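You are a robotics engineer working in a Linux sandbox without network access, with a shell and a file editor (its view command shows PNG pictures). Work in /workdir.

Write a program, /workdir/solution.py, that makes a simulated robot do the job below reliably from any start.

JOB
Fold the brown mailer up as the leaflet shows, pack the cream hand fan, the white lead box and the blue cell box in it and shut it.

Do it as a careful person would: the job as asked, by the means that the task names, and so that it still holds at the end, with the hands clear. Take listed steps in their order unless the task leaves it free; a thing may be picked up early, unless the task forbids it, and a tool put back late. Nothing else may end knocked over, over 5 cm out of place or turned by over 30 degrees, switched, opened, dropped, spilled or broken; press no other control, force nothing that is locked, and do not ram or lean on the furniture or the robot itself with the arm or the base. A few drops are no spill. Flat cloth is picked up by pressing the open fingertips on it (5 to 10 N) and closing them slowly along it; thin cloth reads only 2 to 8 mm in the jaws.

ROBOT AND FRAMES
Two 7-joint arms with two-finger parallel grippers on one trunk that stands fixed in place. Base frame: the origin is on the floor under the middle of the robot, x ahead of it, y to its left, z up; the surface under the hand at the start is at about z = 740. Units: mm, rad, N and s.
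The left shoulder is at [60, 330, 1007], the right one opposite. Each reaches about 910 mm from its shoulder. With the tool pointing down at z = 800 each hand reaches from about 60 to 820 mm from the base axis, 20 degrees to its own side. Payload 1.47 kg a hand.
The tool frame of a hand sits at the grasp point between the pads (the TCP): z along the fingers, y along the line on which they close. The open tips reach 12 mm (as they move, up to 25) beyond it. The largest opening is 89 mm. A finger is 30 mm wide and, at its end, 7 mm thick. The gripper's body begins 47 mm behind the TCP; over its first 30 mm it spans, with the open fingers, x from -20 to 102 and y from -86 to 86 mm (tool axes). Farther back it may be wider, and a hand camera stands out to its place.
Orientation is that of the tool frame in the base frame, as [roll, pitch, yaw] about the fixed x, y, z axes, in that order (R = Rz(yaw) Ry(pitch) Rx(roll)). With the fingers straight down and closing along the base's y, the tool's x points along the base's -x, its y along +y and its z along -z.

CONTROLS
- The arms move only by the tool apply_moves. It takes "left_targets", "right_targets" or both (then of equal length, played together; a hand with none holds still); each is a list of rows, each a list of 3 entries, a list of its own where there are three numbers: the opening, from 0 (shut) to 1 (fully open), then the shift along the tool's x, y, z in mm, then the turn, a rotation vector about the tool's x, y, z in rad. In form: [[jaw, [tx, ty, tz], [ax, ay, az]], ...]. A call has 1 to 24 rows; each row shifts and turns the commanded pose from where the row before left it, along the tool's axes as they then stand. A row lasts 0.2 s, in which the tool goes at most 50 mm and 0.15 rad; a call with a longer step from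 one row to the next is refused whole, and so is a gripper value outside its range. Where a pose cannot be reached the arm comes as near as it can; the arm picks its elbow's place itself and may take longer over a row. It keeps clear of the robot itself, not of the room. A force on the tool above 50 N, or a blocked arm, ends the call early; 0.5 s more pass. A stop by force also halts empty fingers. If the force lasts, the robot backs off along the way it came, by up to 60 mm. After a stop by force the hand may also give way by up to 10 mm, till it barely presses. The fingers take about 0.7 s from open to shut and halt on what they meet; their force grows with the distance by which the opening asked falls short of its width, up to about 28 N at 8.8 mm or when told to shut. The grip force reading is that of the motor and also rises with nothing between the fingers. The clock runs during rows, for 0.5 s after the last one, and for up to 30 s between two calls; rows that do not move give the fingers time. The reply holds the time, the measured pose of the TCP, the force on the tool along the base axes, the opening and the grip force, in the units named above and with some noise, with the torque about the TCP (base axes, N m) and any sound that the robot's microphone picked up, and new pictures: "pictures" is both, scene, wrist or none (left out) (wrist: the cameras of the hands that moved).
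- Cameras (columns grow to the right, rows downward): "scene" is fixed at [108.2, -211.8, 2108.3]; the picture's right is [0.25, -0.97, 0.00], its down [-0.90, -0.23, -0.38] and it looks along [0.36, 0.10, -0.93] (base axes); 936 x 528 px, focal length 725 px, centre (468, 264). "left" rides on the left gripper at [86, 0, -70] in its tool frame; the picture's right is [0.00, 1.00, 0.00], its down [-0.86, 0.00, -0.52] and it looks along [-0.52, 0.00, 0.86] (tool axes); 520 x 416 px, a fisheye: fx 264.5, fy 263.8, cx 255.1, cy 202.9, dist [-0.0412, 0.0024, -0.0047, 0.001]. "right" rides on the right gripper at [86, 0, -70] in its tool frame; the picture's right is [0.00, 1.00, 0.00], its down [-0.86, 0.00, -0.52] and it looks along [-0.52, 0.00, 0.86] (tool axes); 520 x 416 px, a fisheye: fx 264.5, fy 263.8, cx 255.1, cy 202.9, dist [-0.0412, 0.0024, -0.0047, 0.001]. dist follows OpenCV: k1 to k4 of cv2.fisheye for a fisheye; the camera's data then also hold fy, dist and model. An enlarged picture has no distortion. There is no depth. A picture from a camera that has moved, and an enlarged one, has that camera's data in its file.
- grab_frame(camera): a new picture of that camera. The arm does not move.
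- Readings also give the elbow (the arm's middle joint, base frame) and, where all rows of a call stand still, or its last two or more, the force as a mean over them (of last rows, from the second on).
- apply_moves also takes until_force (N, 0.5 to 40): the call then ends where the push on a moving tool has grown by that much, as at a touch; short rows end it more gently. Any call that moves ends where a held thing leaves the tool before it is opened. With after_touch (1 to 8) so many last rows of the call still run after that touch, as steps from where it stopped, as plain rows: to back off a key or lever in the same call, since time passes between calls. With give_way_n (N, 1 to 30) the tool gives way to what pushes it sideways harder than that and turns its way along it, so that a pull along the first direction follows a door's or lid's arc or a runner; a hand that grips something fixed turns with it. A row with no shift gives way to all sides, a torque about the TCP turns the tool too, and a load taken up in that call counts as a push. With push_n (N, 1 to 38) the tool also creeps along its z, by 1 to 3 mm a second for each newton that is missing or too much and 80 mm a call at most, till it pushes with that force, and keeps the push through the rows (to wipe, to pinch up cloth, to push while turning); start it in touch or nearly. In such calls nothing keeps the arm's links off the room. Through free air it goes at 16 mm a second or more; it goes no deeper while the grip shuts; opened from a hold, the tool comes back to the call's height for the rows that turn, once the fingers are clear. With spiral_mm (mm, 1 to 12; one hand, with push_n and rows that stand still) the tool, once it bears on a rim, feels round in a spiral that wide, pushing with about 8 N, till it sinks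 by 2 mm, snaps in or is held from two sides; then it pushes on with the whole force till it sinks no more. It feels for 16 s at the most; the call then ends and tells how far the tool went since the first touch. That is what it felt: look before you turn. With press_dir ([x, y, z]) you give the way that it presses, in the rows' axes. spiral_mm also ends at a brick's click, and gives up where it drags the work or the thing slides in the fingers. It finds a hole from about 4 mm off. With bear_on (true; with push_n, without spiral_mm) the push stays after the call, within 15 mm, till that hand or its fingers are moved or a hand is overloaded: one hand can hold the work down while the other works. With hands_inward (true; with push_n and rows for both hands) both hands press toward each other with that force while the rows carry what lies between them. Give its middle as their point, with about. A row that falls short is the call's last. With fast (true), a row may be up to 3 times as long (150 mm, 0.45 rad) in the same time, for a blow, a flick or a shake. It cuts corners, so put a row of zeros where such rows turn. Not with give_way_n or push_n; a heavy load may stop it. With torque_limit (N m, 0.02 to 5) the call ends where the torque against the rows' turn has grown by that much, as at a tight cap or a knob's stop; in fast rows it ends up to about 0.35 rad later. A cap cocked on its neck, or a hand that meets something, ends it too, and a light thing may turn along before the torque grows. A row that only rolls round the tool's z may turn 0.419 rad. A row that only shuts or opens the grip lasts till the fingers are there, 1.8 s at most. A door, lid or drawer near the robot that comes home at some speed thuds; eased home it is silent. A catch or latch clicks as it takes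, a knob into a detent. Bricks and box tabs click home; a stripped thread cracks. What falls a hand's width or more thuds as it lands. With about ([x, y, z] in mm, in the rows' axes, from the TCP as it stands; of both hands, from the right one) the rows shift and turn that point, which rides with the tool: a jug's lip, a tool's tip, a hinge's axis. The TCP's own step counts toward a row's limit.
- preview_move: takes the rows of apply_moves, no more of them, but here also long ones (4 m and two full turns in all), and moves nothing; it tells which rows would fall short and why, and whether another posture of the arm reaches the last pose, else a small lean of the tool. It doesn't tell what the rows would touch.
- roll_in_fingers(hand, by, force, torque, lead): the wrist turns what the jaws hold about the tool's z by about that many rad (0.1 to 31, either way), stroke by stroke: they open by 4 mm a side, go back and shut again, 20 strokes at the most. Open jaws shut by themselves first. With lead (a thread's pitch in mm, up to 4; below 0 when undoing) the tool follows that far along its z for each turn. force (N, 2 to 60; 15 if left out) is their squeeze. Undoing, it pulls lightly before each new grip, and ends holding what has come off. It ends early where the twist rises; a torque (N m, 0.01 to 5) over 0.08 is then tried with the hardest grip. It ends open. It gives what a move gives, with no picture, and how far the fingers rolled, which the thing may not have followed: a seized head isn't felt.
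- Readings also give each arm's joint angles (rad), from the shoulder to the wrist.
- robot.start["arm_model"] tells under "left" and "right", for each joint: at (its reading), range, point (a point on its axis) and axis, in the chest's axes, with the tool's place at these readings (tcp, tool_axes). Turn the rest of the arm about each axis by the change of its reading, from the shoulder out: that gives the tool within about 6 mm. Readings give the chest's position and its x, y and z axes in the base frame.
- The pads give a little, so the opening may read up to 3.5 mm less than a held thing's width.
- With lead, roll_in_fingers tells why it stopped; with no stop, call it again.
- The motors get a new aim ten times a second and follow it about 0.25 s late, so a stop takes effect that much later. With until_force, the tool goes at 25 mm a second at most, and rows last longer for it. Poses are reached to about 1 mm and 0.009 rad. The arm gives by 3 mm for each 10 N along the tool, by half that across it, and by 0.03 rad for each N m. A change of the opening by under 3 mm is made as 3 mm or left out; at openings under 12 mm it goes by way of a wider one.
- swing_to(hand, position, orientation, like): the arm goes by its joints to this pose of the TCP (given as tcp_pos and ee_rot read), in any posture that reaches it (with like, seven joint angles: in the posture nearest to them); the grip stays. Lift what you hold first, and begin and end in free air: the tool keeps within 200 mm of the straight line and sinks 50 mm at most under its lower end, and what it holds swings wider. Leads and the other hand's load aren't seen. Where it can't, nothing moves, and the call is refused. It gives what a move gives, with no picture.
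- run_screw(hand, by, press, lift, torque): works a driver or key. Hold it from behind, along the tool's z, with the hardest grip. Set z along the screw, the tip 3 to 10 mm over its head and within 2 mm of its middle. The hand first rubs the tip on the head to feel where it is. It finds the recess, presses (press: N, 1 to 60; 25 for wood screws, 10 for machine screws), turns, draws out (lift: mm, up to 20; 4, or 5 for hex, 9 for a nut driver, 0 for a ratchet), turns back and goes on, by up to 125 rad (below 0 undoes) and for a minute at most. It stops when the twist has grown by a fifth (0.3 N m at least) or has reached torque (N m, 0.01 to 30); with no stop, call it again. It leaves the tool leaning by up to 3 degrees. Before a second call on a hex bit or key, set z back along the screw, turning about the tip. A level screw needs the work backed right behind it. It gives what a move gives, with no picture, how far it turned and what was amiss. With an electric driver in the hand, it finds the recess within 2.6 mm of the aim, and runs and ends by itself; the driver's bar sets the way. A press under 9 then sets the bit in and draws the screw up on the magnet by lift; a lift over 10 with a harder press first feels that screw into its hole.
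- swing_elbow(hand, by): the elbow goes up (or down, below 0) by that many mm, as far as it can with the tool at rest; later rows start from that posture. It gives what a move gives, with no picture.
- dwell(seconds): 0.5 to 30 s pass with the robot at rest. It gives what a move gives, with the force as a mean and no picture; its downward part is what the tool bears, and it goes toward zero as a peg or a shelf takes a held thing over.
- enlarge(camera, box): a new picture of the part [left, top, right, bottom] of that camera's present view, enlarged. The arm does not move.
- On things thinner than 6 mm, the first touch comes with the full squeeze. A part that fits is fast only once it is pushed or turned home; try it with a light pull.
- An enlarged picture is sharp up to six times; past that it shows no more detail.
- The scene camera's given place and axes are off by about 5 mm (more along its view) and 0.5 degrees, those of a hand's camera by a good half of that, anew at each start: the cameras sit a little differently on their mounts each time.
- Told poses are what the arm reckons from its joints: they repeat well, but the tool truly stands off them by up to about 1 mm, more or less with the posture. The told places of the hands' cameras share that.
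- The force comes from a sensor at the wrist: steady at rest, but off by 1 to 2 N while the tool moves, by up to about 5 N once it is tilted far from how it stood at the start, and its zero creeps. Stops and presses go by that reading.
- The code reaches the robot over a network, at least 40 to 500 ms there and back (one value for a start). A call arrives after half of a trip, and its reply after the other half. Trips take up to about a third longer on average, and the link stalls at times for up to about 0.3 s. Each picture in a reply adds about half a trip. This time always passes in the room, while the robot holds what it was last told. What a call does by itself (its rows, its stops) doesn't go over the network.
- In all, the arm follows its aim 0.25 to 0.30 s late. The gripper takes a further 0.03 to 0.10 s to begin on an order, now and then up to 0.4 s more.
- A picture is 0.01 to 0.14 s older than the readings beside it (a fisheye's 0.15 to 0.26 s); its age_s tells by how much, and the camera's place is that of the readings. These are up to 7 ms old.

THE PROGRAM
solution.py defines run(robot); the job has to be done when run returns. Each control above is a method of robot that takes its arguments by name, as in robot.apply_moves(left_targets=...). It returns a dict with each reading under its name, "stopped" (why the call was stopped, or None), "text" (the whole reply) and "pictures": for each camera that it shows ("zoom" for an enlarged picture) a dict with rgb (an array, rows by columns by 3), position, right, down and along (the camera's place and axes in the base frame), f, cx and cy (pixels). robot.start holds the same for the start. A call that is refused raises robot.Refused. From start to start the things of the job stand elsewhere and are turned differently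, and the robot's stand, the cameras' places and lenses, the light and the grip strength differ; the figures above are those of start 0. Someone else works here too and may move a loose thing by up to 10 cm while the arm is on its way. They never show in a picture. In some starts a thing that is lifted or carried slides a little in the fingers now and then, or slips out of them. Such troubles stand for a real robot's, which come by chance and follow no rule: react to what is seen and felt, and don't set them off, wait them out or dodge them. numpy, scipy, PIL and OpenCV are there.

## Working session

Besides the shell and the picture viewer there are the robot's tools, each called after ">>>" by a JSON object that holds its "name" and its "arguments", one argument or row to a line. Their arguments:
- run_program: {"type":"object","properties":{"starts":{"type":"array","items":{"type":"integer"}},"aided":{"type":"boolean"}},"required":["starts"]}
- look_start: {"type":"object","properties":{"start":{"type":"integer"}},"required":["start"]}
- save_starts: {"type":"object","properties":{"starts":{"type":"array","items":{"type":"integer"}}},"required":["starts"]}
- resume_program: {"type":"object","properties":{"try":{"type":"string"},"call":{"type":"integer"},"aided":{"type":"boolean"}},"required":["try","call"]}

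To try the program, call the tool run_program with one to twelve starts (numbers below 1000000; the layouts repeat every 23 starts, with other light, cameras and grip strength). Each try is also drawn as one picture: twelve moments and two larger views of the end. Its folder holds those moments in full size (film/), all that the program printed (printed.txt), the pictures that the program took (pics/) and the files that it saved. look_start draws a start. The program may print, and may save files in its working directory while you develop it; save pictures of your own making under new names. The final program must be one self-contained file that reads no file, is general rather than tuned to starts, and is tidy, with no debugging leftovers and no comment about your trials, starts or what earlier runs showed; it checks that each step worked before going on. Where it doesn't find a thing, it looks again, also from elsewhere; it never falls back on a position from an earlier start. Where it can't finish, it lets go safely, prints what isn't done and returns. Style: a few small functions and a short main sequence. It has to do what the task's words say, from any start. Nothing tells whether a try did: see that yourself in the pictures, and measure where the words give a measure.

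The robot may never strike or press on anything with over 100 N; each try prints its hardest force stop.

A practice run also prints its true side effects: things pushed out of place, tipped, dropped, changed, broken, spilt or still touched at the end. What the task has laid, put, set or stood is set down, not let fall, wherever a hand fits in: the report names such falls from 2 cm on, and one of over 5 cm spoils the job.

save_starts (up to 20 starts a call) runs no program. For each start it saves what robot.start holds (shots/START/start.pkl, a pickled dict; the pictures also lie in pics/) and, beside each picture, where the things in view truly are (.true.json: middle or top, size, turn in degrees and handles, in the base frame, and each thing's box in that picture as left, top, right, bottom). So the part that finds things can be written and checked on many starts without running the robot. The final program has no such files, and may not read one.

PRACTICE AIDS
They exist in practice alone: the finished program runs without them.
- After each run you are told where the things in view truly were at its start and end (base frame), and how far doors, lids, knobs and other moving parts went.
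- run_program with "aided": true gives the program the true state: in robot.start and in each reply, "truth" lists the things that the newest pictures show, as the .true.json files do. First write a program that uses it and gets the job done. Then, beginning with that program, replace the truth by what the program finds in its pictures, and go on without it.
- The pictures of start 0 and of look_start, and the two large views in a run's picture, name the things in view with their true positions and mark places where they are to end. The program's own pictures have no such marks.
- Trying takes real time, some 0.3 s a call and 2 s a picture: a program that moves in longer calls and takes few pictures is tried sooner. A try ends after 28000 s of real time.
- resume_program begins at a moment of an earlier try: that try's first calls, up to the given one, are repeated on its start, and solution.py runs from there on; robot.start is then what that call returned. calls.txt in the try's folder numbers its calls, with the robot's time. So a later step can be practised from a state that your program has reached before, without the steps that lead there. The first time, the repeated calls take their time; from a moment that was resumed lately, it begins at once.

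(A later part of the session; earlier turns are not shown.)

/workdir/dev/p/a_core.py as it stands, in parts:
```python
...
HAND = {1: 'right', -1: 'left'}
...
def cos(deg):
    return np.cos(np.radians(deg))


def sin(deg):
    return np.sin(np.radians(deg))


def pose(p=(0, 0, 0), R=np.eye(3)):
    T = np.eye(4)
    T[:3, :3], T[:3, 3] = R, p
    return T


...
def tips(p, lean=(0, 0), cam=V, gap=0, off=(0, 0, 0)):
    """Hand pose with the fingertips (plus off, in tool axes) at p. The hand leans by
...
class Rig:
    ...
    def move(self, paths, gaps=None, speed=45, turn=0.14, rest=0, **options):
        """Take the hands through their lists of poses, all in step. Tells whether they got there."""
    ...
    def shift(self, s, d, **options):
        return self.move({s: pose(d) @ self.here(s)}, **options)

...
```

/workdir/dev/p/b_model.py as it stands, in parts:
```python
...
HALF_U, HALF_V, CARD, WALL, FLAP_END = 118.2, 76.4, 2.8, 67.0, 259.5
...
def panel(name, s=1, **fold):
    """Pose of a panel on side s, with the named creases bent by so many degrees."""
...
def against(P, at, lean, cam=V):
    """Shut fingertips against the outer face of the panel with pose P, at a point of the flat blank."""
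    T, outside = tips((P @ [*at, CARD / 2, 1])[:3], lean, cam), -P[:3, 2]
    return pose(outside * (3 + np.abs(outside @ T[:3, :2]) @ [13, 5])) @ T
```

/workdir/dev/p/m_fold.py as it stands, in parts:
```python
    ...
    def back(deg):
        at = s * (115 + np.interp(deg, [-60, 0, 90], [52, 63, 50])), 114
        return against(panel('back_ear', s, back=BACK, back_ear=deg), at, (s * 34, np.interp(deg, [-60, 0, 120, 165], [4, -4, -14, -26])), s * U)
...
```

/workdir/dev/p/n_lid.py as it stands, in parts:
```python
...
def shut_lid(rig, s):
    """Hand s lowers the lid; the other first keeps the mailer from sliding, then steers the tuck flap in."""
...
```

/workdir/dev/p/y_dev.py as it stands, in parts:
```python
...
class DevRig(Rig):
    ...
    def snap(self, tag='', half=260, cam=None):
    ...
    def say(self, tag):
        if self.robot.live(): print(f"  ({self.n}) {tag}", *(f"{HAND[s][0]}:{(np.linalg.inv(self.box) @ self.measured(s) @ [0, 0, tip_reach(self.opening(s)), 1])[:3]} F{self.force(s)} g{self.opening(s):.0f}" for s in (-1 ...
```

```bash
cd /workdir && cat dev/p/n_lid.py dev/p/y_dev.py dev/p/z_run.py; cat dev/mk dev/rp dev/pr
```

```text
def fold_wings(rig):
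    """Both hands pinch a wing from above; each in turn bends its own in while the other steadies the lid."""
    def grasp(s, deg):
        upright = tips((s * 143, HALF_V, 180), (s * 24, 0), -s * U)
        return panel('wing', s, back=90, wing=deg) @ np.linalg.inv(panel('back', back=90)) @ upright
    def off(s, deg):
        return grasp(s, deg) @ pose(-55 * Z)
    rig.move({s: pose((s * 40, -90, 20)) @ off(s, 0) for s in HAND}, {s: 70 for s in HAND})
    rig.move({s: [off(s, 0), grasp(s, 0)] for s in HAND}, speed=25); rig.snap('astride')
    rig.move({s: grasp(s, 0) for s in HAND}, {s: 0 for s in HAND}); rig.say('pinched')
    for s in HAND:
        rig.move({s: [grasp(s, deg) for deg in range(20, 121, 20)] + [grasp(s, deg) for deg in (100, 80, 60)]}, speed=15); rig.say('wing')
    rig.move({s: grasp(s, 60) for s in HAND}, {s: 24 for s in HAND})
    rig.move({s: [off(s, 60), pose((s * 70, -20, 0)) @ off(s, 60)] for s in HAND}); rig.snap('wings')


def over_wing(s, u):
    return tips((s * u, HALF_V, 160), (s * 65, 0), s * U, 64)


def flatten_wings(rig):
    """From both sides at once, slide the open jaws over the lid's edges and squeeze the wings flat against it."""
    rig.move({s: [pose((s * 30, 0, 50)) @ over_wing(s, 175), over_wing(s, 165)] for s in HAND}, {s: 64 for s in HAND}, rest=1)
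    rig.move({s: over_wing(s, 78) for s in HAND}, speed=10)
    rig.move({s: over_wing(s, 78) for s in HAND}, {s: 0 for s in HAND}); rig.say('squeezed'); rig.snap('squeezed')


def fold_tuck(rig, s):
    """While the other hand still holds the lid, sweep the tuck flap forward; then squeeze it flat against the lid."""
    def sweep(deg):
        return against(panel('tuck', back=90, tuck=deg), (s * 20, 337), (s * 25, np.interp(deg, [0, 60], [10, 0])), s * U)
    def astride(z):
        return tips((s * 10, HALF_V, z), (s * 25, 0), s * U, 64)
    def leave(h):
        rig.grip(h, 64)
        rig.move({h: over_wing(h, 165)}, speed=20)
    leave(s)
    rig.move({s: [pose((s * 160, 30, 10)) @ sweep(0), pose(30 * V) @ sweep(0)]}, {s: 0}, rest=1); rig.snap('behind')
    rig.move({s: [sweep(deg) for deg in (*range(0, 121, 15), 100)]}, speed=12); rig.say('swept'); rig.snap('swept')
    leave(-s); rig.snap('left')
    rig.move({s: [sweep(80), sweep(55), astride(280)]}, speed=20)
    rig.grip(s, 64); rig.snap('above')
    rig.move({s: astride(188)}, speed=10); rig.say('astride'); rig.snap('astride')
    rig.grip(s, 0); rig.say('squeezed'); rig.snap('squeezed')
    rig.grip(s, 64)
    rig.move({s: astride(255)}, speed=20); rig.snap('tucked')


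def shut_lid(rig, s):
    """Hand s lowers the lid; the other first keeps the mailer from sliding, then steers the tuck flap in."""
    def lid(deg, v=207):
        return against(panel('lid', back=90, lid=deg + 4), (-s * 40, v), (s * 25, np.interp(deg, [0, 50], [25, 8])))
    def tuck(lid, deg):
        return against(panel('tuck', back=90, lid=lid, tuck=deg), (-s * 62, 338), (-s * 58, -12))
    stop = against(panel('front', front=90), (-s * 62, -122), (-s * 58, -12))
    rig.move({-s: [pose((-s * 140, -30, 70)) @ stop, pose((-s * 30, -25, 0)) @ stop], s: [pose((s * 60, 40, 130)) @ lid(0), pose((0, 35, 30)) @ lid(0)]}, {s: 0, -s: 0})
    rig.move({-s: stop}, speed=15); rig.snap('behind')
    for degs in ((-10, 0, 10, 20, 30), (40, 50, 58)):
        rig.move({s: [lid(deg) for deg in degs]}, speed=10); rig.say(str(degs)); rig.snap(str(degs), half=170)
    rig.move({-s: [pose((0, -25, 5)) @ stop, pose(-8 * V) @ tuck(58, 82)]}, speed=25); rig.snap('before', half=170)
    rig.move({-s: [tuck(58, deg) for deg in range(82, 113, 10)]}, speed=6); rig.say('flap'); rig.snap('flap', half=170)
    for degs in ((62, 66), (70,), (74,)):
        rig.move({s: [lid(deg) for deg in degs], -s: [tuck(min(deg, 68), 112) for deg in degs]}, speed=5); rig.say(str(degs)); rig.snap(str(degs), half=170)
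    rig.snap('', cam=HAND[-s])
    rig.move({-s: [pose((0, -30, 10)) @ tuck(68, 112), pose((-s * 120, -30, 70)) @ tuck(68, 112)]}, speed=25); rig.snap('in')
    rig.move({s: [lid(80, 225), lid(86, 245)]}, speed=8); rig.say('86'); rig.snap('86')
    rig.move({s: pose(-15 * Z) @ lid(86, 245)}, speed=3, until_force=8); rig.say('pressed'); rig.snap('pressed')
    rig.move({s: pose(60 * Z) @ lid(86, 245)}); rig.snap('shut')

np.set_printoptions(precision=1, suppress=True, linewidth=200)
import pickle, zlib, os
REPLAY = ('040_start5', 165, "pack")
class Tape:
    """records replies; plays the first ones back when a try is resumed"""
    def __init__(s, robot):
        s.robot = robot; s.Refused = robot.Refused; s.log = [('start', s.pack(robot.start))]; s.old = []; s.start = robot.start; s.stage = None
        if REPLAY and not globals().get('MOCK'):
            if len(REPLAY) > 2:
                s.stage = REPLAY[2]; s.log = [None] * REPLAY[1] + [('start ' + s.stage, s.log[0][1])]
            else:
                s.old = pickle.load(open(f'/workdir/runs/{REPLAY[0]}/tape.pkl', 'rb'))[:REPLAY[1] + 1]
                k = sum(x is None for x in s.old); s.log = s.old[:k + 1]; s.start = s.unpack(s.old[k][1]); s.stage = (s.old[k][0].split() + [None])[1]
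    def pack(s, r): return None if globals().get('MOCK') else zlib.compress(pickle.dumps(dict(r)), 1)
    def unpack(s, b): return pickle.loads(zlib.decompress(b))
    def live(s): return len(s.log) >= len(s.old)
    def __getattr__(s, name):
        def f(**a):
            if not s.live():
                n, b = s.old[len(s.log)]; assert n == name, (len(s.log), n, name)
                s.log.append((n, b)); return s.unpack(b)
            r = getattr(s.robot, name)(**a); s.log.append((name, s.pack(r))); return r
        return f
    def save(s):
        if not globals().get('MOCK'): pickle.dump(s.log, open('tape.pkl', 'wb'))
class DevRig(Rig):
    n = 0
    def __init__(self, robot):
        robot = Tape(robot)
        self.n = len(robot.log) - 1
        super().__init__(robot); self.truth = {}; self.note(robot.start); self.sc = robot.start.get('pictures', {}).get('scene')
    def due(self, stage):
        if self.robot.stage == stage:
            self.robot.stage = None; self.snap('resumed'); self.call('grab_frame', camera='scene'); self.box = self.true_box()
        if self.robot.stage is None and self.robot.live(): print('==', stage, self.n)
        return self.robot.stage is None
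    def note(self, r):
        self.last = {x['name']: x for x in r.get('truth', []) or []}; self.truth.update(self.last)
    def call(self, name, **a):
        r = super().call(name, **a); self.n += 1
        if r.get('truth'): self.note(r)
        for l in r.get('text', '').split('\n'):
            if 'heard' in l.lower() and self.robot.live(): print('   SOUND', self.n, l)
        return r
    def true_box(self):
        if globals().get('MOCK') and getattr(self, 'placed', False): return self.box
        m = self.truth['brown mailer']
        return pose([m['centre'][0], m['centre'][1], TABLE]) @ turned(Z, m['yaw'])
    def snap(self, tag='', half=260, cam=None):
        if self.sc is None: self.sc = self.call('grab_frame', camera='scene')['pictures']['scene']
        if cam: self.call('grab_frame', camera=cam)
        else:
            c = self.sc; d = self.box[:3, 3] + self.box[:3, 1] * 40 + [0, 0, 60] - c['position']; z = d @ c['along']
            u = c['cx'] + c['f'] * (d @ c['right']) / z; v = c['cy'] + c['f'] * (d @ c['down']) / z; r = half * c['f'] / z
            self.call('enlarge', camera='scene', box=[int(b) for b in (max(0, u - r * 1.3), max(0, v - r), min(936, u + r * 1.3), min(528, v + r))])
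        m = self.last.get('brown mailer'); d = ''
        if m:
            D = np.linalg.inv(self.box) @ self.true_box(); d = f"d=({D[0,3]:.0f},{D[1,3]:.0f},{m['centre'][2]-741:.0f}) {np.degrees(np.arctan2(D[1,0], D[0,0])):.0f}deg t{m['tilt']}"
        if self.robot.live(): print(f"[{self.n}] {tag} t={self.reading['time']:.0f}", d, ' '.join(f"{''.join(w[0] for w in k.split()[2:])}={x['now']:.0f}" for k, x in sorted(self.last.items()) if 'now' in x and abs(x['now']) > 0.5))
    def expect(self, **want):
        if globals().get('MOCK'): return
        now = {''.join(w[0] for w in k.split()[2:]): x['now'] for k, x in self.truth.items() if 'now' in x}
        for k, lo in want.items():
            if now.get(k, 0) < lo: raise Stuck(f'{k}={now.get(k)}')
        self.box = self.true_box()
    def say(self, tag):
        if self.robot.live(): print(f"  ({self.n}) {tag}", *(f"{HAND[s][0]}:{(np.linalg.inv(self.box) @ self.measured(s) @ [0, 0, tip_reach(self.opening(s)), 1])[:3]} F{self.force(s)} g{self.opening(s):.0f}" for s in (-1, 1)))

def find_item(rig, name):
    rig.call('grab_frame', camera='scene'); m = rig.truth[name]
    return pose([*m['centre'][:2], TABLE]) @ turned(Z, m['yaw'] + (90 if 'fan' in name else 0))
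def run(robot):
    rig = DevRig(robot)
    try: job(rig)
    except Stuck as e: print('STUCK', e)
    finally: rig.robot.save()
def job(rig):
    spot = pose((max(min(450, EDGE + 140), EDGE + 95), 0, TABLE)) @ turned(Z, -90)
    if rig.due('park'):
        rig.box = spot
        for h in HAND: rig.swing(h, tips((h * 300, -20, 190)))
        for name in ITEMS:
            u = (np.linalg.inv(spot) @ find_item(rig, name))[0, 3]; need = 390 if 'fan' in name else 330
            if abs(u) < need: park(rig, name, np.sign(u) * (need + 10))
    if rig.due('front'):
        rig.box = rig.true_box()
        s = 1 if rig.box[0, 0] < 0 else -1
        for _ in range(3):
            need = (rig.box @ [s * 98, -143.5, 0, 1])[0] - (EDGE - 16)
            if need < 6: break
            T = tips((0, 60, CARD), gap=88.8)
            rig.move({-s: pose(25 * Z) @ T, s: rest_pose(s)}, {-s: 88.8}); rig.press(-s, T, 6)
            rig.shift(-s, rig.box[0, :3] * -need * 1.4, speed=5, push_n=6); rig.shift(-s, 40 * Z)
            rig.snap('dragged'); rig.box = rig.true_box()
        fold_front_wall(rig, s); rig.snap('front'); rig.expect(fw=60)
    if rig.due('back'):
        rig.move({1: rest_pose(1)}); rig.placed = True
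        raise_lid(rig, 1, slide_mailer(rig, -1, spot)); rig.snap('raised'); rig.expect(bw=20)
        crease_back_wall(rig, 1); rig.snap('back'); rig.expect(bw=80)
    if rig.due('ears'):
        for s in HAND: fold_ears(rig, s)
        rig.snap('ears'); rig.expect(lfe=60, rfe=60, lbe=60, rbe=60)
    for s, pivot in ((1, FLAP_END), (-1, HALF_U)):
        if rig.due(HAND[s]):
            fold_side(rig, s, pivot); rig.snap('side'); rig.expect(**{HAND[s][0] + 'iw': 80})
    if rig.due('pack'):
        rig.move({s: rest_pose(s) for s in HAND})
        for name in ITEMS: pack(rig, name); rig.move({ITEMS[name][0]: rest_pose(ITEMS[name][0])})
        rig.snap('packed'); rig.box = rig.true_box()
    if rig.due('wings'):
        fold_wings(rig); rig.box = rig.true_box()
    if rig.due('flatten'):
        flatten_wings(rig)
        fold_tuck(rig, 1); rig.box = rig.true_box()
    if rig.due('shut'):
        shut_lid(rig, 1)
    rig.move({s: rest_pose(s) for s in HAND}); rig.call('dwell', seconds=10); rig.snap('end')
EDGE = 338
#!/bin/bash
cat /workdir/dev/p/*.py > /workdir/solution.py && python3 -m py_compile /workdir/solution.py
#!/bin/bash
# rp RUN N [STAGE] : set the replay point (no arguments: none) and build; with STAGE: begin there without the tape
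cd /workdir
if [ -z "$1" ]; then v=None; else v="('$(basename $(ls -d runs/$1* | head -1))', $2${3:+, \"$3\"})"; fi
sed -i "s/^REPLAY = .*/REPLAY = $v/" dev/p/y_dev.py; dev/mk; grep ^REPLAY solution.py
#!/bin/bash
# pr RUN: compact printed.txt (finished walls left out)
cat /workdir/runs/$1*/printed.txt | sed -E 's/ [a-z]+=-?[12]\b//g; s/ ([lr][bf]e|[lr]ow)=90//g; s/ [lr]iw=9[23]//g; s/ [lr]wt=8[67]//g; s/ +/ /g; s/\[ /[/g; s/([0-9])\.[0-9]*/\1/g' | cut -c1-${W:-190}
```

```bash
cd /workdir && dev/pr 044; ls runs/044*/ runs/044*/pics | head -80; cat dev/sheet.py
```

```text
[167] resumed t=250 d=(458,5,0) -89deg t0 fw=89
== pack 168
 (174) gripped l:[-388 176 9] F[0 -0 2] g36 r:[259 -89 191] F[-0 -0 0] g50
 (177) over l:[6 15 32] F[-0 0 -1] g36 r:[259 -89 191 ] F[-0 0 0] g50
[178] over t=270 d=(0,0,0) -0deg t0 bw=89 fw=89
 (179) down l:[6 14 16] F[0 0 0] g36 r:[259 -89 191] F[-0 -0 0] g50
[182] packed t=276 d=(-0,-1,0) -0deg t0 bw=89 fw=89 rlw=8
 (193) gripped l:[-260 -91 189] F[0 -0 0] g42 r:[286 -30 10] F[-0 -0 1] g30
 (195) over l:[-260 -91 189] F[0 -0 0] g42 r:[54 -44 33] F[0 -0 0] g30
[196] over t=296 d=(-0,-1,0) -0deg t0 bw=89 fw=89 rlw=8
 (197) down l:[-260 -91 189] F[0 -0 0] g42 r:[54 -44 16] F[0 -0 1] g30
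[200] packed t=302 d=(-0,-1,0) -0deg t0 fw=89 rlw=8
 (206) gripped l:[-260 -91 189] F[0 -0 0] g42 r:[355 201 12 ] F[-0 -0 1] g22
 (208) over l:[-260 -91 189] F[0 -0 0] g42 r:[67 -1 36] F[-0 -0 0] g22
[209] over t=321 d=(-0,-1,0) -0deg t0 bw=89 fw=89 rlw=8
 (210) down l:[-260 -91 189] F[0 -0 0] g42 r:[66 -0 15] F[-0 -0 1] g22
[213] packed t=328 d=(-0,-1,0) -0deg t0 rlw=8
[215] packed t=331 d=(-0,-1,0) -0deg t0 rlw=8
== wings 215
[218] astride t=337 d=(0,0,0) -0deg t0 rlw=8
 (219) pinched l:[-143 75 179] F[0 -0 0] g3 r:[143 75 179] F[-0 0 0] g3
 (221) wing l:[-143 75 179] F[-0 -0 0] g3 r:[124 44 179] F[-0 0 0] g3
 (223) wing l:[-125 44 178] F[0 -0 0] g3 r:[124 44 179] F[-0 -1 2] g3
[226] wings t=355 d=(-0,-1,0) -0deg t0 llw=57 rlw=58
== flatten 226
 (229) squeezed l:[-74 75 157] F[0 0 0] g8 r:[72 74 158] F[0 -0 3] g8
[230] squeezed t=365 d=(-3,0,0) -0deg t0 llw=172 rlw=172
[234] behind t=371 d=(-1,0,0) 1deg t0 bw=90 fw=89 llw=172 rlw=95
 (235) swept l:[-73 75 157] F[1 -2 0] g8 r:[19 32 221] F[-0 0 2] g0
[236] swept t=375 d=(-2,-1,0) -0deg t0 bw=90 llw=172 rlw=95 tf=97
[239] left t=378 d=(-2,0,0) -1deg t0 bw=90 llw=103 rlw=95 tf=97
[242] above t=382 d=(-2,0,0) -1deg t0 bw=90 llw=103 rlw=95 tf=56
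 (243) astride l:[-165 74 159] F[0 -1 0] g64 r:[9 73 190] F[-1 -1 5] g68
[244] astride t=385 d=(4,11,1) -3deg t0 bw=89 llw=103 l=-3 rlw=95 tf=115
 (245) squeezed l:[-165 74 159] F[0 -1 0] g64 r:[7 76 188] F[-1 0 8 ] g33
[246] squeezed t=391 d=(4,11,0) -3deg t0 bw=90 llw=103 rlw=95 tf=97
[249] tucked t=395 d=(4,11,0) -3deg t0 bw=91 llw=103 rlw=95 tf=63
== shut 249
[252] behind t=401 d=(0,0,0) 0deg t0 bw=91 fw=90 llw=103 rlw=95 tf=63
 (253) (-10, 0, 10, 20, 30) l:[-61 -95 45] F[0 -4 0] g0 r:[-38 54 130] F[-0 3 1] g0
[254] (-10, 0, 10, 20, 30) t=404 d=(0,-3,2) 0deg t1 bw=91 fw=91 llw=103 l=27 rlw=95 tf=63
 (255) (40, 50, 58) l:[-61 -94 45] F[0 -3 0] g0 r:[-39 27 109] F[0 2 3] g0
[256] (40, 50, 58) t=406 d=(0,-3,0) 0deg t0 bw=91 fw=91 llw=103 l=55 rlw=95 tf=60
[258] before t=408 d=(0,-4,0) 0deg t0 bw=91 fw=91 llw=103 l=49 rlw=95 tf=40
 (259) flap l:[-62 -81 106] F[-6 -12 -3] g0 r:[-38 37 122] F[2 12 21] g0
[260] flap t=410 d=(0,-4,0) 0deg t0 bw=91 fw=91 llw=103 l=42 rlw=95 tf=79
 (261) (62, 66) l:[-62 -85 84] F[-5 -11 -6] g0 r:[-38 32 116] F[6 9 27] g0
[262] (62, 66) t=412 d=(0,-4,0) 0deg t0 bw=91 fw=91 llw=103 l=48 rlw=95 tf=86
 (263) (70,) l:[-62 -85 77] F[-5 -11 -8] g0 r:[-39 30 114] F[7 9 32] g0
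[264] (70,) t=414 d=(0,-4,0) 0deg t0 bw=91 fw=91 llw=103 l=50 rlw=95 tf=88
 (265) (74,) l:[-62 -86 76] F[-6 -13 -10] g0 r:[-39 30 113] F[8 10 38] g0
[266] (74,) t=415 d=(0,-4,0) 0deg t0 bw=91 fw=91 llw=103 l=50 rlw=95 tf=87
[267] t=415 d=(0,-4,0) 0deg t0 bw=91 fw=91 llw=103 l=50 rlw=95 tf=87
[269] in t=417 d=(-1,-6,0) 0deg t0 bw=91 fw=91 llw=103 l=73 rlw=94 tf=33
 (270) 86 l:[-182 -109 150] F[0 -1 0] g0 r:[-39 -22 77] F[-1 1 3] g0
[271] 86 t=419 d=(-1,-26,0) 4deg t0 bw=91 fw=91 llw=102 l=85 rlw=94 tf=34
 (272) pressed l:[-182 -109 150] F[0 -1 0] g0 r:[-39 -23 75] F[0 0 3] g0
[273] pressed t=421 d=(-1,-26,0) 4deg t0 bw=91 fw=91 llw=101 l=87 rlw=94 tf=34
[275] shut t=423 d=(-1,-26,0) 4deg t0 bw=91 fw=91 llw=101 l=52 rlw=94 tf=34
[278] end t=436 d=(-1,-26,0) 4deg t0 llw=101 rlw=94
runs/044_start5/:
calls.txt
film
film.png
pics
printed.txt
solution.py
tape.pkl

runs/044_start5/pics:
201_zoom.json
201_zoom.png
202_scene.json
202_scene.png
203_zoom.json
203_zoom.png
204_scene.json
204_scene.png
206_scene.json
206_scene.png
209_scene.json
209_scene.png
214_zoom.json
214_zoom.png
219_zoom.json
219_zoom.png
221_scene.json
221_scene.png
224_scene.json
224_scene.png
226_scene.json
226_scene.png
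229_scene.json
229_scene.png
233_zoom.json
233_zoom.png
237_zoom.json
237_zoom.png
240_scene.json
240_scene.png
243_scene.json
243_scene.png
247_zoom.json
247_zoom.png
252_zoom.json
252_zoom.png
254_zoom.json
254_zoom.png
257_zoom.json
257_zoom.png
266_zoom.json
266_zoom.png
270_zoom.json
270_zoom.png
275_zoom.json
275_zoom.png
277_zoom.json
277_zoom.png
280_zoom.json
280_zoom.png
283_zoom.json
283_zoom.png
285_zoom.json
285_zoom.png
288_zoom.json
288_zoom.png
291_zoom.json
291_zoom.png
294_zoom.json
294_zoom.png
296_zoom.json
296_zoom.png
298_zoom.json
298_zoom.png
300_zoom.json
300_zoom.png
302_zoom.json
302_zoom.png
305_zoom.json
305_zoom.png
import sys, glob, cv2, numpy as np
d, pat, cols, w = sys.argv[1], sys.argv[2], int(sys.argv[3]), int(sys.argv[4])
fs = sorted(glob.glob(f'/workdir/runs/{d}_*/{pat}'))
if len(sys.argv) > 5: a, b = map(int, sys.argv[5].split(':')); fs = fs[a:b]
ims = []
for f in fs:
    im = cv2.imread(f); im = cv2.resize(im, (w, int(w * im.shape[0] / im.shape[1])), interpolation=cv2.INTER_AREA)
    cv2.putText(im, f.split('/')[-1][:-4], (4, 16), 0, 0.55, (0, 255, 255), 1); ims.append(im)
h = max(i.shape[0] for i in ims); rows = (len(ims) + cols - 1) // cols
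S = np.zeros((rows * h, cols * w, 3), np.uint8)
for k, im in enumerate(ims): S[k // cols * h:k // cols * h + im.shape[0], k % cols * w:k % cols * w + w] = im
cv2.imwrite('/workdir/dev/sheet.png', S); print(len(ims), S.shape)
```

```bash
cd /workdir && python3 dev/sheet.py 044 'pics/*zoom*.png' 4 450 9:21
```

```text
12 (759, 1800, 3)
```

View /workdir/dev/sheet.png

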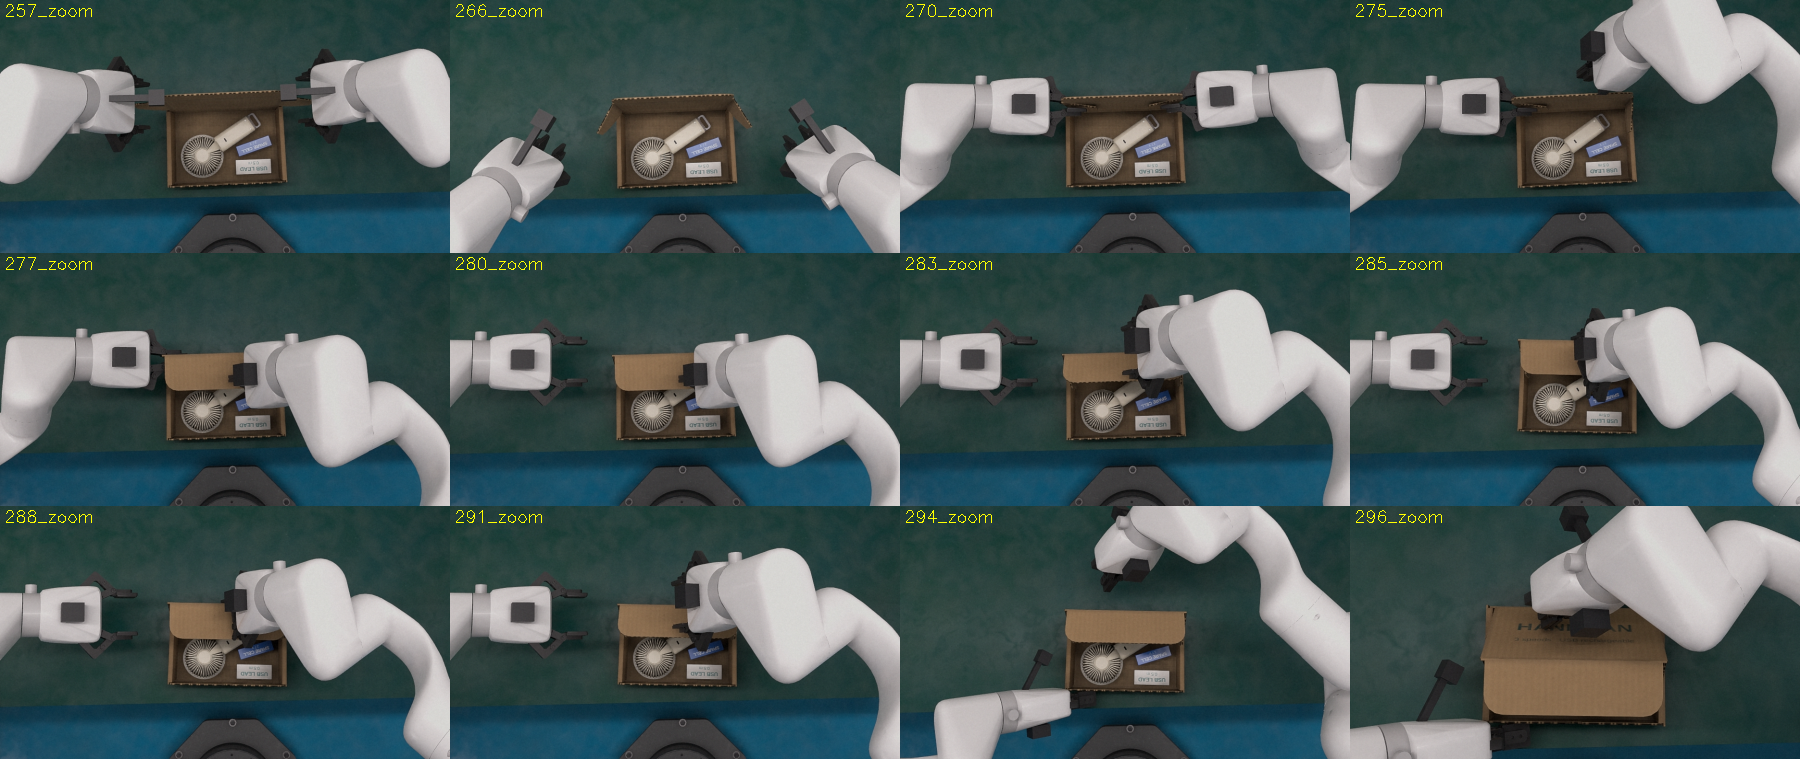

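```bash
cd /workdir && dev/pr 043 | tail -32; sed -n '/^def fold_tuck/,/^np.set/p' runs/043*/solution.py | head -70; cat runs/044*/calls.txt | tail -5
```

```text
== tuck 235
 (242) pinched l:[-71 -76 39] F[0 -1 0] g3 r:[49 76 249] F[0 -0 0] g3
 (243) tuck l:[-71 -75 40] F[0 1 0] g3 r:[48 128 206] F[-1 1 9] g3
[244] tuck t=380 d=(0,2,1) 1deg t0 bw=86 fw=89 llw=90 l=-25 rlw=90 tf=107
[248] tucked t=385 d=(0,1,1) -0deg t0 bw=91 fw=90 llw=90 rlw=90 tf=55
== shut 248
[253] behind t=397 d=(0,1,0) -0deg t0 bw=91 fw=90 llw=90 rlw=90 tf=55
 (254) (-10, 0, 10, 20) l:[-62 -93 39] F[0 -3 0] g0 r:[-40 62 145] F[-0 3 2] g0
[255] (-10, 0, 10, 20) t=400 d=(0,-0,2) -0deg t1 bw=91 fw=90 llw=90 l=18 rlw=90 tf=54
 (256) (30,) l:[-62 -93 39] F[0 -4 1 ] g0 r:[-39 49 141] F[-0 2 1] g0
[257] (30,) t=401 d=(0,-0,2) -0deg t1 bw=91 fw=91 llw=90 l=28 rlw=90 tf=54
 (258) (40,) l:[-62 -93 39] F[0 -4 1] g0 r:[-39 36 135] F[-0 3 1] g0
[259] (40,) t=402 d=(0,-0,3) -0deg t2 bw=91 fw=91 llw=90 l=38 rlw=90 tf=54
 (260) (48, 55) l:[-62 -92 39] F[0 -2 0] g0 r:[-40 19 121] F[-0 2 1] g0
[261] (48, 55) t=404 d=(0,-0,1) -0deg t0 bw=91 fw=91 llw=90 l=53 rlw=90 tf=54
[263] before t=408 d=(-0,-1,0) -0deg t0 bw=91 fw=91 llw=90 l=54 rlw=90 tf=54
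 (264) flap l:[-63 -72 119] F[-0 -2 2] g0 r:[-40 18 120] F[0 -0 0] g0
[265] flap t=410 d=(7,16,0) -6deg t0 bw=91 fw=91 llw=90 l=64 rlw=90 tf=67
 (266) (60, 64) l:[-62 -78 95 ] F[0 -2 2] g0 r:[-40 10 109] F[-0 -0 0] g0
[267] (60, 64) t=412 d=(7,17,0) -6deg t0 bw=91 fw=91 llw=90 l=72 rlw=90 tf=67
 (268) (68,) l:[-62 -80 84] F[0 -1 2 ] g0 r:[-40 7 103] F[-0 -0 0] g0
[269] (68,) t=413 d=(7,17,0) -6deg t0 bw=91 fw=91 llw=90 l=75 rlw=90 tf=67
 (270) (73,) l:[-63 -81 70] F[0 -2 1] g0 r:[-40 4 96] F[-0 -0 1 ] g0
[271] (73,) t=414 d=(7,17,0) -6deg t0 bw=91 fw=91 llw=90 l=80 rlw=90 tf=66
[272] t=414 d=(7,17,0) -6deg t0 bw=91 fw=91 llw=90 l=80 rlw=90 tf=66
[274] in t=417 d=(7,17,0) -6deg t0 bw=91 fw=91 llw=90 l=75 rlw=90 tf=55
 (275) 90 l:[-182 -111 141 ] F[0 -1 0] g0 r:[-40 1 75] F[0 0 5] g0
[276] 90 t=419 d=(7,17,0) -6deg t0 bw=91 fw=91 llw=90 l=87 rlw=90 tf=52
 (277) pressed l:[-182 -111 141] F[0 -1 0] g0 r:[-40 1 75] F[0 -0 3] g0
[278] pressed t=420 d=(7,17,0) -6deg t0 bw=91 fw=91 llw=90 l=87 rlw=90 tf=42
[280] shut t=422 d=(7,17,0) -6deg t0 bw=91 fw=91 llw=90 l=60 rlw=90 tf=42
[283] end t=434 d=(7,17,0) -6deg t0 llw=90 rlw=90 tf=42
def fold_tuck(rig, s):
    """Pinch the tuck flap and crease it forward, tipping the lid back to make room for the hand."""
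    def grasp(lid, deg):
        upright = tips((s * 50, HALF_V, 250), (s * 28, 0), s * U)
        return panel('tuck', back=90, lid=lid, tuck=deg) @ np.linalg.inv(panel('back', back=90)) @ upright
    def off(lid, deg):
        return grasp(lid, deg) @ pose(-60 * Z)
    rig.move({s: [pose((s * 120, -80, 0)) @ off(0, 0), off(0, 0)]}, {s: 70})
    rig.move({s: grasp(0, 0)}, speed=25)
    rig.grip(s, 0); rig.say('pinched')
    rig.move({s: [grasp(-deg * 0.3, deg) for deg in range(10, 111, 10)]}, speed=15, rest=1); rig.say('tuck'); rig.snap('tuck')
    rig.move({s: [grasp(-22, 92), grasp(-10, 76), grasp(2, 64), grasp(12, 56), grasp(3, 56)]}, speed=20)
    rig.grip(s, 24)
    rig.move({s: off(3, 56)}); rig.snap('tucked')


def shut_lid(rig, s):
    """Hand s lowers the lid; the other first keeps the mailer from sliding, then steers the tuck flap in."""
    def lid(deg, v=220):
        return against(panel('lid', back=90, lid=deg + 2), (-s * 40, v), (s * 25, np.interp(deg, [0, 50], [20, 5])))
    def tuck(lid, deg):
        return against(panel('tuck', back=90, lid=lid, tuck=deg), (-s * 62, 334), (-s * 58, -12))
    stop = against(panel('front', front=90), (-s * 62, -116), (-s * 58, -12))
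    rig.grip(-s, 40)
    rig.move({-s: [pose(55 * Z) @ rig.here(-s), pose((-s * 50, -35, 75)) @ stop]})
    rig.move({-s: [pose((-s * 10, -20, 0)) @ stop, stop]}, {-s: 0}, speed=25)
    rig.move({s: [pose((s * 240, -120, 110)) @ lid(0), pose((s * 240, 35, 50)) @ lid(0), pose((0, 35, 30)) @ lid(0)]}, {s: 0}); rig.snap('behind')
    for degs in ((-10, 0, 10, 20), (30,), (40,), (48, 55)):
        rig.move({s: [lid(deg) for deg in degs]}, speed=10); rig.say(str(degs)); rig.snap(str(degs), half=170)
    rig.move({-s: [pose((0, -55, 0)) @ stop, pose((0, -50, -10)) @ tuck(55, 45), pose((0, -35, 20)) @ tuck(55, 45), pose((0, 0, 12)) @ tuck(55, 45)]}, speed=25); rig.snap('before', half=170)
    rig.move({-s: [tuck(55, deg) for deg in range(45, 111, 13)]}, speed=10); rig.say('flap'); rig.snap('flap', half=170)
    for degs in ((60, 64), (68,), (73,)):
        rig.move({s: [lid(deg) for deg in degs], -s: [tuck(deg, 110) for deg in degs]}, speed=5); rig.say(str(degs)); rig.snap(str(degs), half=170)
    rig.snap('', cam=HAND[-s])
    rig.move({-s: [pose((0, -30, 10)) @ tuck(73, 110), pose((-s * 120, -30, 70)) @ tuck(73, 110)]}, speed=25); rig.snap('in')
    rig.move({s: [lid(deg) for deg in (80, 86, 90)]}, speed=8, until_force=15); rig.say('90'); rig.snap('90')
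    rig.move({s: pose(-15 * Z) @ lid(90)}, speed=3, until_force=15); rig.say('pressed'); rig.snap('pressed')
    rig.move({s: pose(60 * Z) @ lid(90)}); rig.snap('shut')

np.set_printoptions(precision=1, suppress=True, linewidth=200)
274 422.6 s apply_moves
275 422.7 s enlarge
276 425.0 s apply_moves
277 435.6 s dwell
278 435.6 s enlarge
```

```bash
cd /workdir && mkdir -p dev/old/p044 && cp dev/p/*.py dev/old/p044/ && python3 - <<'E'
import re
f='dev/p/n_lid.py'; t=open(f).read()
i=t.index('def shut_lid')
t=t[:i]+'''def shut_lid(rig, s):
    """The open jaws of hand s straddle the lid's front edge, bend the tuck flap under and lead it in behind
    the front wall; the other hand keeps the mailer from sliding back."""
    def astride(lid, flap, reach, lean, gap=56):
        p = panel('tuck', back=90, lid=lid, tuck=flap) @ [0, 294 + reach, 0, 1]
        return tips(p[:3], (0, lean), s * U, gap, (0, s * gap / 2, 0))
    def bent(lid, lean, flap=110):
        return astride(lid, flap, 56 * cos(lid + lean) / sin(flap), lean)
    def on_lid(lid, gap=56):
        p = panel('lid', back=90, lid=lid) @ [0, 250, 0, 1]
        return tips(p[:3], (0, 0), s * U, gap, (0, -s * gap / 2, 0))
    stop = against(panel('back', back=90), (0, HALF_V + 30), (-s * 55, 45))
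    rig.move({-s: [pose((-s * 190, 40, 110)) @ stop, pose((-s * 40, 35, 10)) @ stop], s: pose(25 * Z) @ astride(0, 45, 46, 0)}, {-s: 0, s: 56}, rest=1)
    rig.move({-s: [pose(15 * V) @ stop, stop]}, speed=15); rig.say('stop'); rig.snap('stop')
    rig.move({s: [astride(lid, flap, 47, 0) for lid, flap in ((0, 45), (2, 60), (9, 74), (20, 90))]}, speed=12); rig.say('20'); rig.snap('20', half=170)
    rig.move({s: [bent(35, 0)]}, speed=12); rig.say('35'); rig.snap('35', half=170)
    rig.move({s: [bent(45, -4), bent(55, -9), bent(60, -11)]}, speed=10); rig.say('60'); rig.snap('60', half=170)
    rig.move({s: [bent(66, -14)]}, speed=5); rig.say('66'); rig.snap('66', half=170)
    rig.move({s: [bent(73, -18)]}, speed=5); rig.say('73'); rig.snap('73', half=170); rig.snap('', cam=HAND[s])
    rig.move({s: [on_lid(75)]}, speed=8); rig.say('75'); rig.snap('75', half=170)
    rig.move({s: [on_lid(81), on_lid(88)]}, speed=8); rig.say('88'); rig.snap('88', half=170)
    top = tips((0, -55, 71), cam=s * U)
    rig.shift(s, 40 * Z); rig.snap('let go')
    rig.move({s: pose(30 * Z) @ top}, {s: 0})
    rig.move({s: pose(-12 * Z) @ top}, speed=4, until_force=8); rig.say('pressed'); rig.snap('pressed')
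    rig.move({s: pose(70 * Z) @ top, -s: [pose((-s * 40, 35, 10)) @ stop, pose((-s * 190, 40, 110)) @ stop]}); rig.snap('shut')
'''
open(f,'w').write(t)
E
dev/rp 044 249 shut; sed -n 1,200p dev/mock.py
```

```text
REPLAY = ('044_start5', 249, "shut")
import sys, pickle, json, glob, numpy as np, importlib.util, io, contextlib
from scipy.spatial.transform import Rotation as Rot
sys.path.insert(0, '/workdir/dev')
from lib0 import fk, ik, LO, HI, pose
class Mock:
    class Refused(Exception): pass
    def __init__(s, n):
        s.start = pickle.load(open(f'/workdir/shots/{n}/start.pkl', 'rb'))
        tr = {}
        for f in glob.glob(f'/workdir/shots/{n}/pics/*.true.json'):
            for v in json.load(open(f)).values():
                if isinstance(v, list): tr.update({x['name']: x for x in v})
        s.start['truth'] = list(tr.values())
        s.q = {h: np.array(s.start[h + '_joint angles']) for h in ('left', 'right')}
        s.T = {h: pose(s.start[h + '_tcp_pos'], Rot.from_euler('xyz', s.start[h + '_ee_rot']).as_matrix()) for h in s.q}
        s.gap = {h: 88.8 for h in s.q}; s.t = 0; s.n = 0; s.bad = {}; s.log = []
    def reply(s):
        s.n += 1
        r = dict(time=s.t, stopped=None, text='', truth=s.start['truth'], pictures=s.start['pictures'])
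        for h in s.q:
            r[h + '_tcp_pos'] = s.T[h][:3, 3].tolist(); r[h + '_ee_rot'] = Rot.from_matrix(s.T[h][:3, :3]).as_euler('xyz').tolist()
            r[h + '_finger_gap'] = s.gap[h]; r[h + '_contact_force'] = [0, 0, 0.]; r[h + '_joint angles'] = s.q[h].tolist()
        return r
    def solve(s, h):
        q, e = ik(h, s.T[h], s.q[h], np.array([0, 0.2, -0.2, 0, 0, 0, 0]), 25)
        if q[3] < 0.45: q2 = q.copy(); q2[1] -= 0.3; q2[3] = 1.0; q, e = ik(h, s.T[h], q2, np.array([0, 0.2, -0.2, 0, 0, 0, 0]), 25)
        s.q[h] = q
        m = np.minimum(q - LO, HI - q); f = sys._getframe(); names = []
        while f:
            if f.f_code.co_filename.endswith('solution.py'): names.append(f'{f.f_code.co_name}:{f.f_lineno}')
            f = f.f_back
        key = [n for n in names if n.split(':')[0] not in ('f', 'call', 'move', 'shift', 'grip', 'press', 'swing', 'go')][0]
        why = 'reach' if e > 0.01 else f'J{m.argmin()+1}' if m.min() < 0.08 else 'straight' if q[3] < 0.75 else None
        if why: s.bad.setdefault(f'{key} {h[0]} {why}', 0); s.bad[f'{key} {h[0]} {why}'] += 1
        return key
    def apply_moves(s, left_targets=None, right_targets=None, **kw):
        rows = {h: r for h, r in (('left', left_targets), ('right', right_targets)) if r}
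        for i in range(len(next(iter(rows.values())))):
            for h, r in rows.items():
                j, d, w = r[i]; assert np.linalg.norm(d) <= 50.01 and np.linalg.norm(w) <= 0.1501 and 0 <= j <= 1
                s.T[h] = s.T[h] @ pose(d, Rot.from_rotvec(w).as_matrix()); s.gap[h] = j * 88.8; key = s.solve(h)
            s.t += 0.2; s.log.append((key, dict(s.T), dict(s.gap), dict(s.q)))
        s.t += 0.7
        return s.reply()
    def swing_to(s, hand, position, orientation, like=None):
        s.T[hand] = pose(position, Rot.from_euler('xyz', orientation).as_matrix()); s.q[hand] = ik(hand, s.T[hand], like)[0]; s.solve(hand); s.t += 4
        return s.reply()
    def __getattr__(s, k): return lambda **a: s.reply()
def load():
    sp = importlib.util.spec_from_file_location('solution', '/workdir/solution.py'); m = importlib.util.module_from_spec(sp); sp.loader.exec_module(m); return m
if __name__ == '__main__':
    m = load(); m.MOCK = True
    for n in map(int, sys.argv[1:]):
        r = Mock(n); m.EDGE = 360
        with contextlib.redirect_stdout(io.StringIO()): m.run(r)
        b = [x for x in r.start['truth'] if x['name'] == 'brown mailer'][0]
        print(n, b['centre'][:2], b['yaw'], f'{r.t:.0f}s {r.n} calls', r.bad)
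```

```bash
cd /workdir && python3 dev/mock.py 5
```

```text
5 [514.0, 52.0] -69.0 369s 264 calls {}
```

>>> {"name": "resume_program", "arguments": {
  "try": "044_start5",
  "call": 249,
  "aided": true
}}

```text
start 5: the program ran to its end; ended at 437 s after 31 calls; force stops 0; side effects: none; picture: runs/045_start5/film.png
truly, at the start (base frame, mm): brown mailer middle [514.0, 52.0, 741.0], turned -69.0 degrees; cream hand fan middle [646.0, 377.0, 761.0], turned -78.0 degrees; brown mailer inside top [518.0, 54.0, 743.0], turned -69.0 degrees; white lead box middle [451.0, -251.0, 750.0], turned 117.0 degrees; blue cell box middle [658.0, -346.0, 751.0], turned -169.0 degrees; brown mailer left wall top middle [445.0, 229.0, 741.0], turned to 0.0 degrees (shut 90.0, open 0.0); brown mailer left outer wall middle [458.0, 194.0, 741.0], turned to 0.0 degrees (shut 90.0, open 0.0); brown mailer left inner wall middle [432.0, 263.0, 741.0], turned to 0.0 degrees (shut 90.0, open 0.0); brown mailer left front ear middle [358.0, 152.0, 741.0], turned to -0.0 degrees (shut 90.0, open 0.0); brown mailer right front ear middle [467.0, -127.0, 741.0], turned to -0.0 degrees (shut 90.0, open 0.0); brown mailer left back ear middle [561.0, 232.0, 741.0], turned to 0.0 degrees (shut 90.0, open 0.0); brown mailer right wall top middle [583.0, -125.0, 741.0], turned to 0.0 degrees (shut 90.0, open 0.0); brown mailer right inner wall middle [596.0, -159.0, 741.0], turned to 0.0 degrees (shut 90.0, open 0.0); brown mailer right outer wall middle [569.0, -90.0, 741.0], turned to 0.0 degrees (shut 90.0, open 0.0); brown mailer front wall middle [411.0, 12.0, 741.0], turned to 0.0 degrees (shut 90.0, open 0.0); brown mailer back wall middle [617.0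, 92.0, 741.0], turned to -0.0 degrees (shut 90.0, open 0.0)
truly, at the end (base frame, mm): brown mailer middle [464.0, 1.0, 741.0], turned -91.0 degrees; cream hand fan middle [467.0, 11.0, 764.0], turned 32.0 degrees; white lead box middle [411.0, -55.0, 753.0], turned 89.0 degrees; brown mailer right wall top middle [461.0, -114.0, 810.0], turned to 86.5 degrees (shut 90.0, open 0.0); brown mailer left wall top middle [466.0, 116.0, 810.0], turned to 86.5 degrees (shut 90.0, open 0.0); brown mailer left outer wall middle [467.0, 119.0, 776.0], turned to 89.6 degrees (shut 90.0, open 0.0); brown mailer right outer wall middle [461.0, -118.0, 776.0], turned to 89.6 degrees (shut 90.0, open 0.0); brown mailer right lid wing middle [460.0, -104.0, 782.0], turned to 94.5 degrees (shut 90.0, open 0.0); brown mailer right inner wall middle [461.0, -111.0, 776.0], turned to 92.9 degrees (shut 90.0, open 0.0); brown mailer left inner wall middle [466.0, 112.0, 776.0], turned to 92.9 degrees (shut 90.0, open 0.0); brown mailer left lid wing middle [465.0, 103.0, 782.0], turned to 100.6 degrees (shut 90.0, open 0.0); brown mailer lid middle [464.0, 1.0, 808.0], turned to 90.3 degrees (shut 90.0, open 0.0); brown mailer front wall middle [387.0, 3.0, 775.0], turned to 89.2 degrees (shut 90.0, open 0.0); brown mailer tuck flap middle [390.0, 3.0, 775.0], turned to 89.4 degrees (shut 90.0, open 0.0); brown mailer back wall middle [540.0, -1.0, 776.0], turned to 91.1 degrees (shut 90.0, open 0.0)
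truly, parts that move: brown mailer left wall top turns from 90 (shut) to 0 (open) degrees: 0 at the start, 0 to 86.8 on the way, 86.5 at the end; brown mailer left outer wall turns from 90 (shut) to 0 (open) degrees: 0 at the start, 0 to 89.6 on the way, 89.6 at the end; brown mailer left inner wall turns from 90 (shut) to 0 (open) degrees: 0 at the start, 0 to 92.9 on the way, 92.9 at the end; brown mailer left front ear turns from 90 (shut) to 0 (open) degrees: -0 at the start, -0 to 89.6 on the way, 89.6 at the end; brown mailer right front ear turns from 90 (shut) to 0 (open) degrees: -0 at the start, -0 to 89.6 on the way, 89.6 at the end; brown mailer left back ear turns from 90 (shut) to 0 (open) degrees: 0 at the start, 0 to 89.7 on the way, 89.7 at the end; brown mailer right wall top turns from 90 (shut) to 0 (open) degrees: 0 at the start, 0 to 86.8 on the way, 86.5 at the end; brown mailer right inner wall turns from 90 (shut) to 0 (open) degrees: 0 at the start, 0 to 92.9 on the way, 92.9 at the end
resumed t=395 d=(467,1,0) -92deg t0 bw=91 lbe=90 lfe=90 liw=93 llw=103 low=90 lwt=86 l=2 rlw=95 rwt=86 tf=63
== shut 252
  (254) stop l:[-0.6 90.8 31.3] F[ 0.  -1.   0.3] g0 r:[  0.4  72.9 277.2] F[ 0.2 -0.3  0.3] g56
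[255] stop t=402 d=(0,0,0) 0deg t0 bw=91 lbe=90 liw=93 llw=103 low=90 lwt=86 l=2 riw=93 rlw=95 rwt=86 tf=63
  (256) 20 l:[-1.  90.9 30.9] F[ 0.4 -1.1  0.5] g0 r:[  0.9   8.9 195.2] F[-0.4  0.1  2.5] g56
[257] 20 t=405 d=(0,0,0) 0deg t0 bw=91 lbe=90 liw=93 llw=103 low=90 lwt=86 l=18 riw=93 rlw=95 rwt=86 tf=91
  (258) 35 l:[-1.  90.9 30.9] F[ 0.1 -0.9  0.5] g0 r:[ -0.5 -11.1 155.7] F[ 0.  -1.1  6. ] g58
[259] 35 t=406 d=(0,0,0) 0deg t0 bw=91 fw=90 lbe=90 liw=93 llw=103 low=90 lwt=86 l=33 rlw=95 rwt=86 tf=107
  (260) 60 l:[-1.1 91.1 31. ] F[ 0.5 -0.6  0.5] g0 r:[ -0.6 -34.7 113.5] F[-1.7 -1.3  3.9] g58
[261] 60 t=408 d=(-0,1,0) 0deg t0 bw=91 fw=90 lbe=90 liw=93 llw=103 low=90 lwt=86 l=58 rlw=95 rwt=86 tf=106
  (262) 66 l:[-1.1 91.2 31. ] F[0.4 0.1 0.4] g0 r:[ -0.6 -38.8 102.2] F[ 0.2 -3.9  5.2] g58
[263] 66 t=410 d=(-0,1,0) 0deg t0 bw=91 fw=90 lbe=90 liw=93 llw=103 low=90 lwt=86 l=65 rlw=95 rwt=86 tf=105
  (264) 73 l:[-1.  91.6 31.1] F[0.3 1.1 0.9] g0 r:[ -0.6 -42.   88.7] F[ 0.1 -4.6  5. ] g58
[265] 73 t=411 d=(-0,1,0) 0deg t0 bw=91 fw=90 lbe=90 lfe=90 llw=103 lwt=86 l=72 rfe=90 rlw=95 rwt=86 tf=103
[266]  t=411 d=(-0,1,0) 0deg t0 bw=91 fw=90 lfe=90 liw=93 llw=103 lwt=86 l=72 rfe=90 rlw=95 rwt=86 tf=103
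SHORT 413.1 stopped in row 3 (right hand): the held thing left the tool; the commanded pose is now the measured one
  (267) 75 l:[-0.6 90.6 30.7] F[ 0.5 -1.   0.5] g0 r:[  0.9 -52.1  98. ] F[0.1 0.5 1.1] g57
[268] 75 t=413 d=(0,-3,0) 1deg t0 bw=91 fw=89 lfe=90 liw=93 llw=103 lwt=86 l=72 rfe=90 rlw=94 rwt=86 tf=101
  (269) 88 l:[-0.6 90.5 30.7] F[ 0.2 -0.9  0.5] g0 r:[ -0.5 -56.3  75.7] F[-0.   0.9  2.1] g57
[270] 88 t=415 d=(0,-3,0) 1deg t0 bw=91 fw=89 lfe=90 liw=93 llw=102 lwt=86 l=86 rfe=90 rlw=94 rwt=86 tf=94
[272] let go t=416 d=(0,-3,0) 1deg t0 bw=91 fw=89 lfe=90 liw=93 llw=101 low=90 lwt=86 l=86 rlw=94 rwt=86 tf=93
  (274) pressed l:[-0.6 90.4 30.8] F[ 0.3 -0.9  0.5] g0 r:[ -0.1 -54.5  67.7] F[ 0.1 -0.5  1.9] g0
[275] pressed t=420 d=(0,-3,0) 1deg t0 bw=91 fw=89 lfe=90 liw=93 llw=101 lwt=86 l=90 rfe=90 rlw=94 rwt=86 tf=89
[277] shut t=422 d=(0,-3,0) 1deg t0 fw=89 lfe=90 liw=93 llw=101 lwt=86 l=90 rfe=90 riw=93 rlw=94 rwt=86 tf=89
[280] end t=437 d=(0,-3,0) 1deg t0 lfe=90 liw=93 llw=101 low=90 lwt=86 l=90 rfe=90 riw=93 rlw=94 row=90 rwt=86
```

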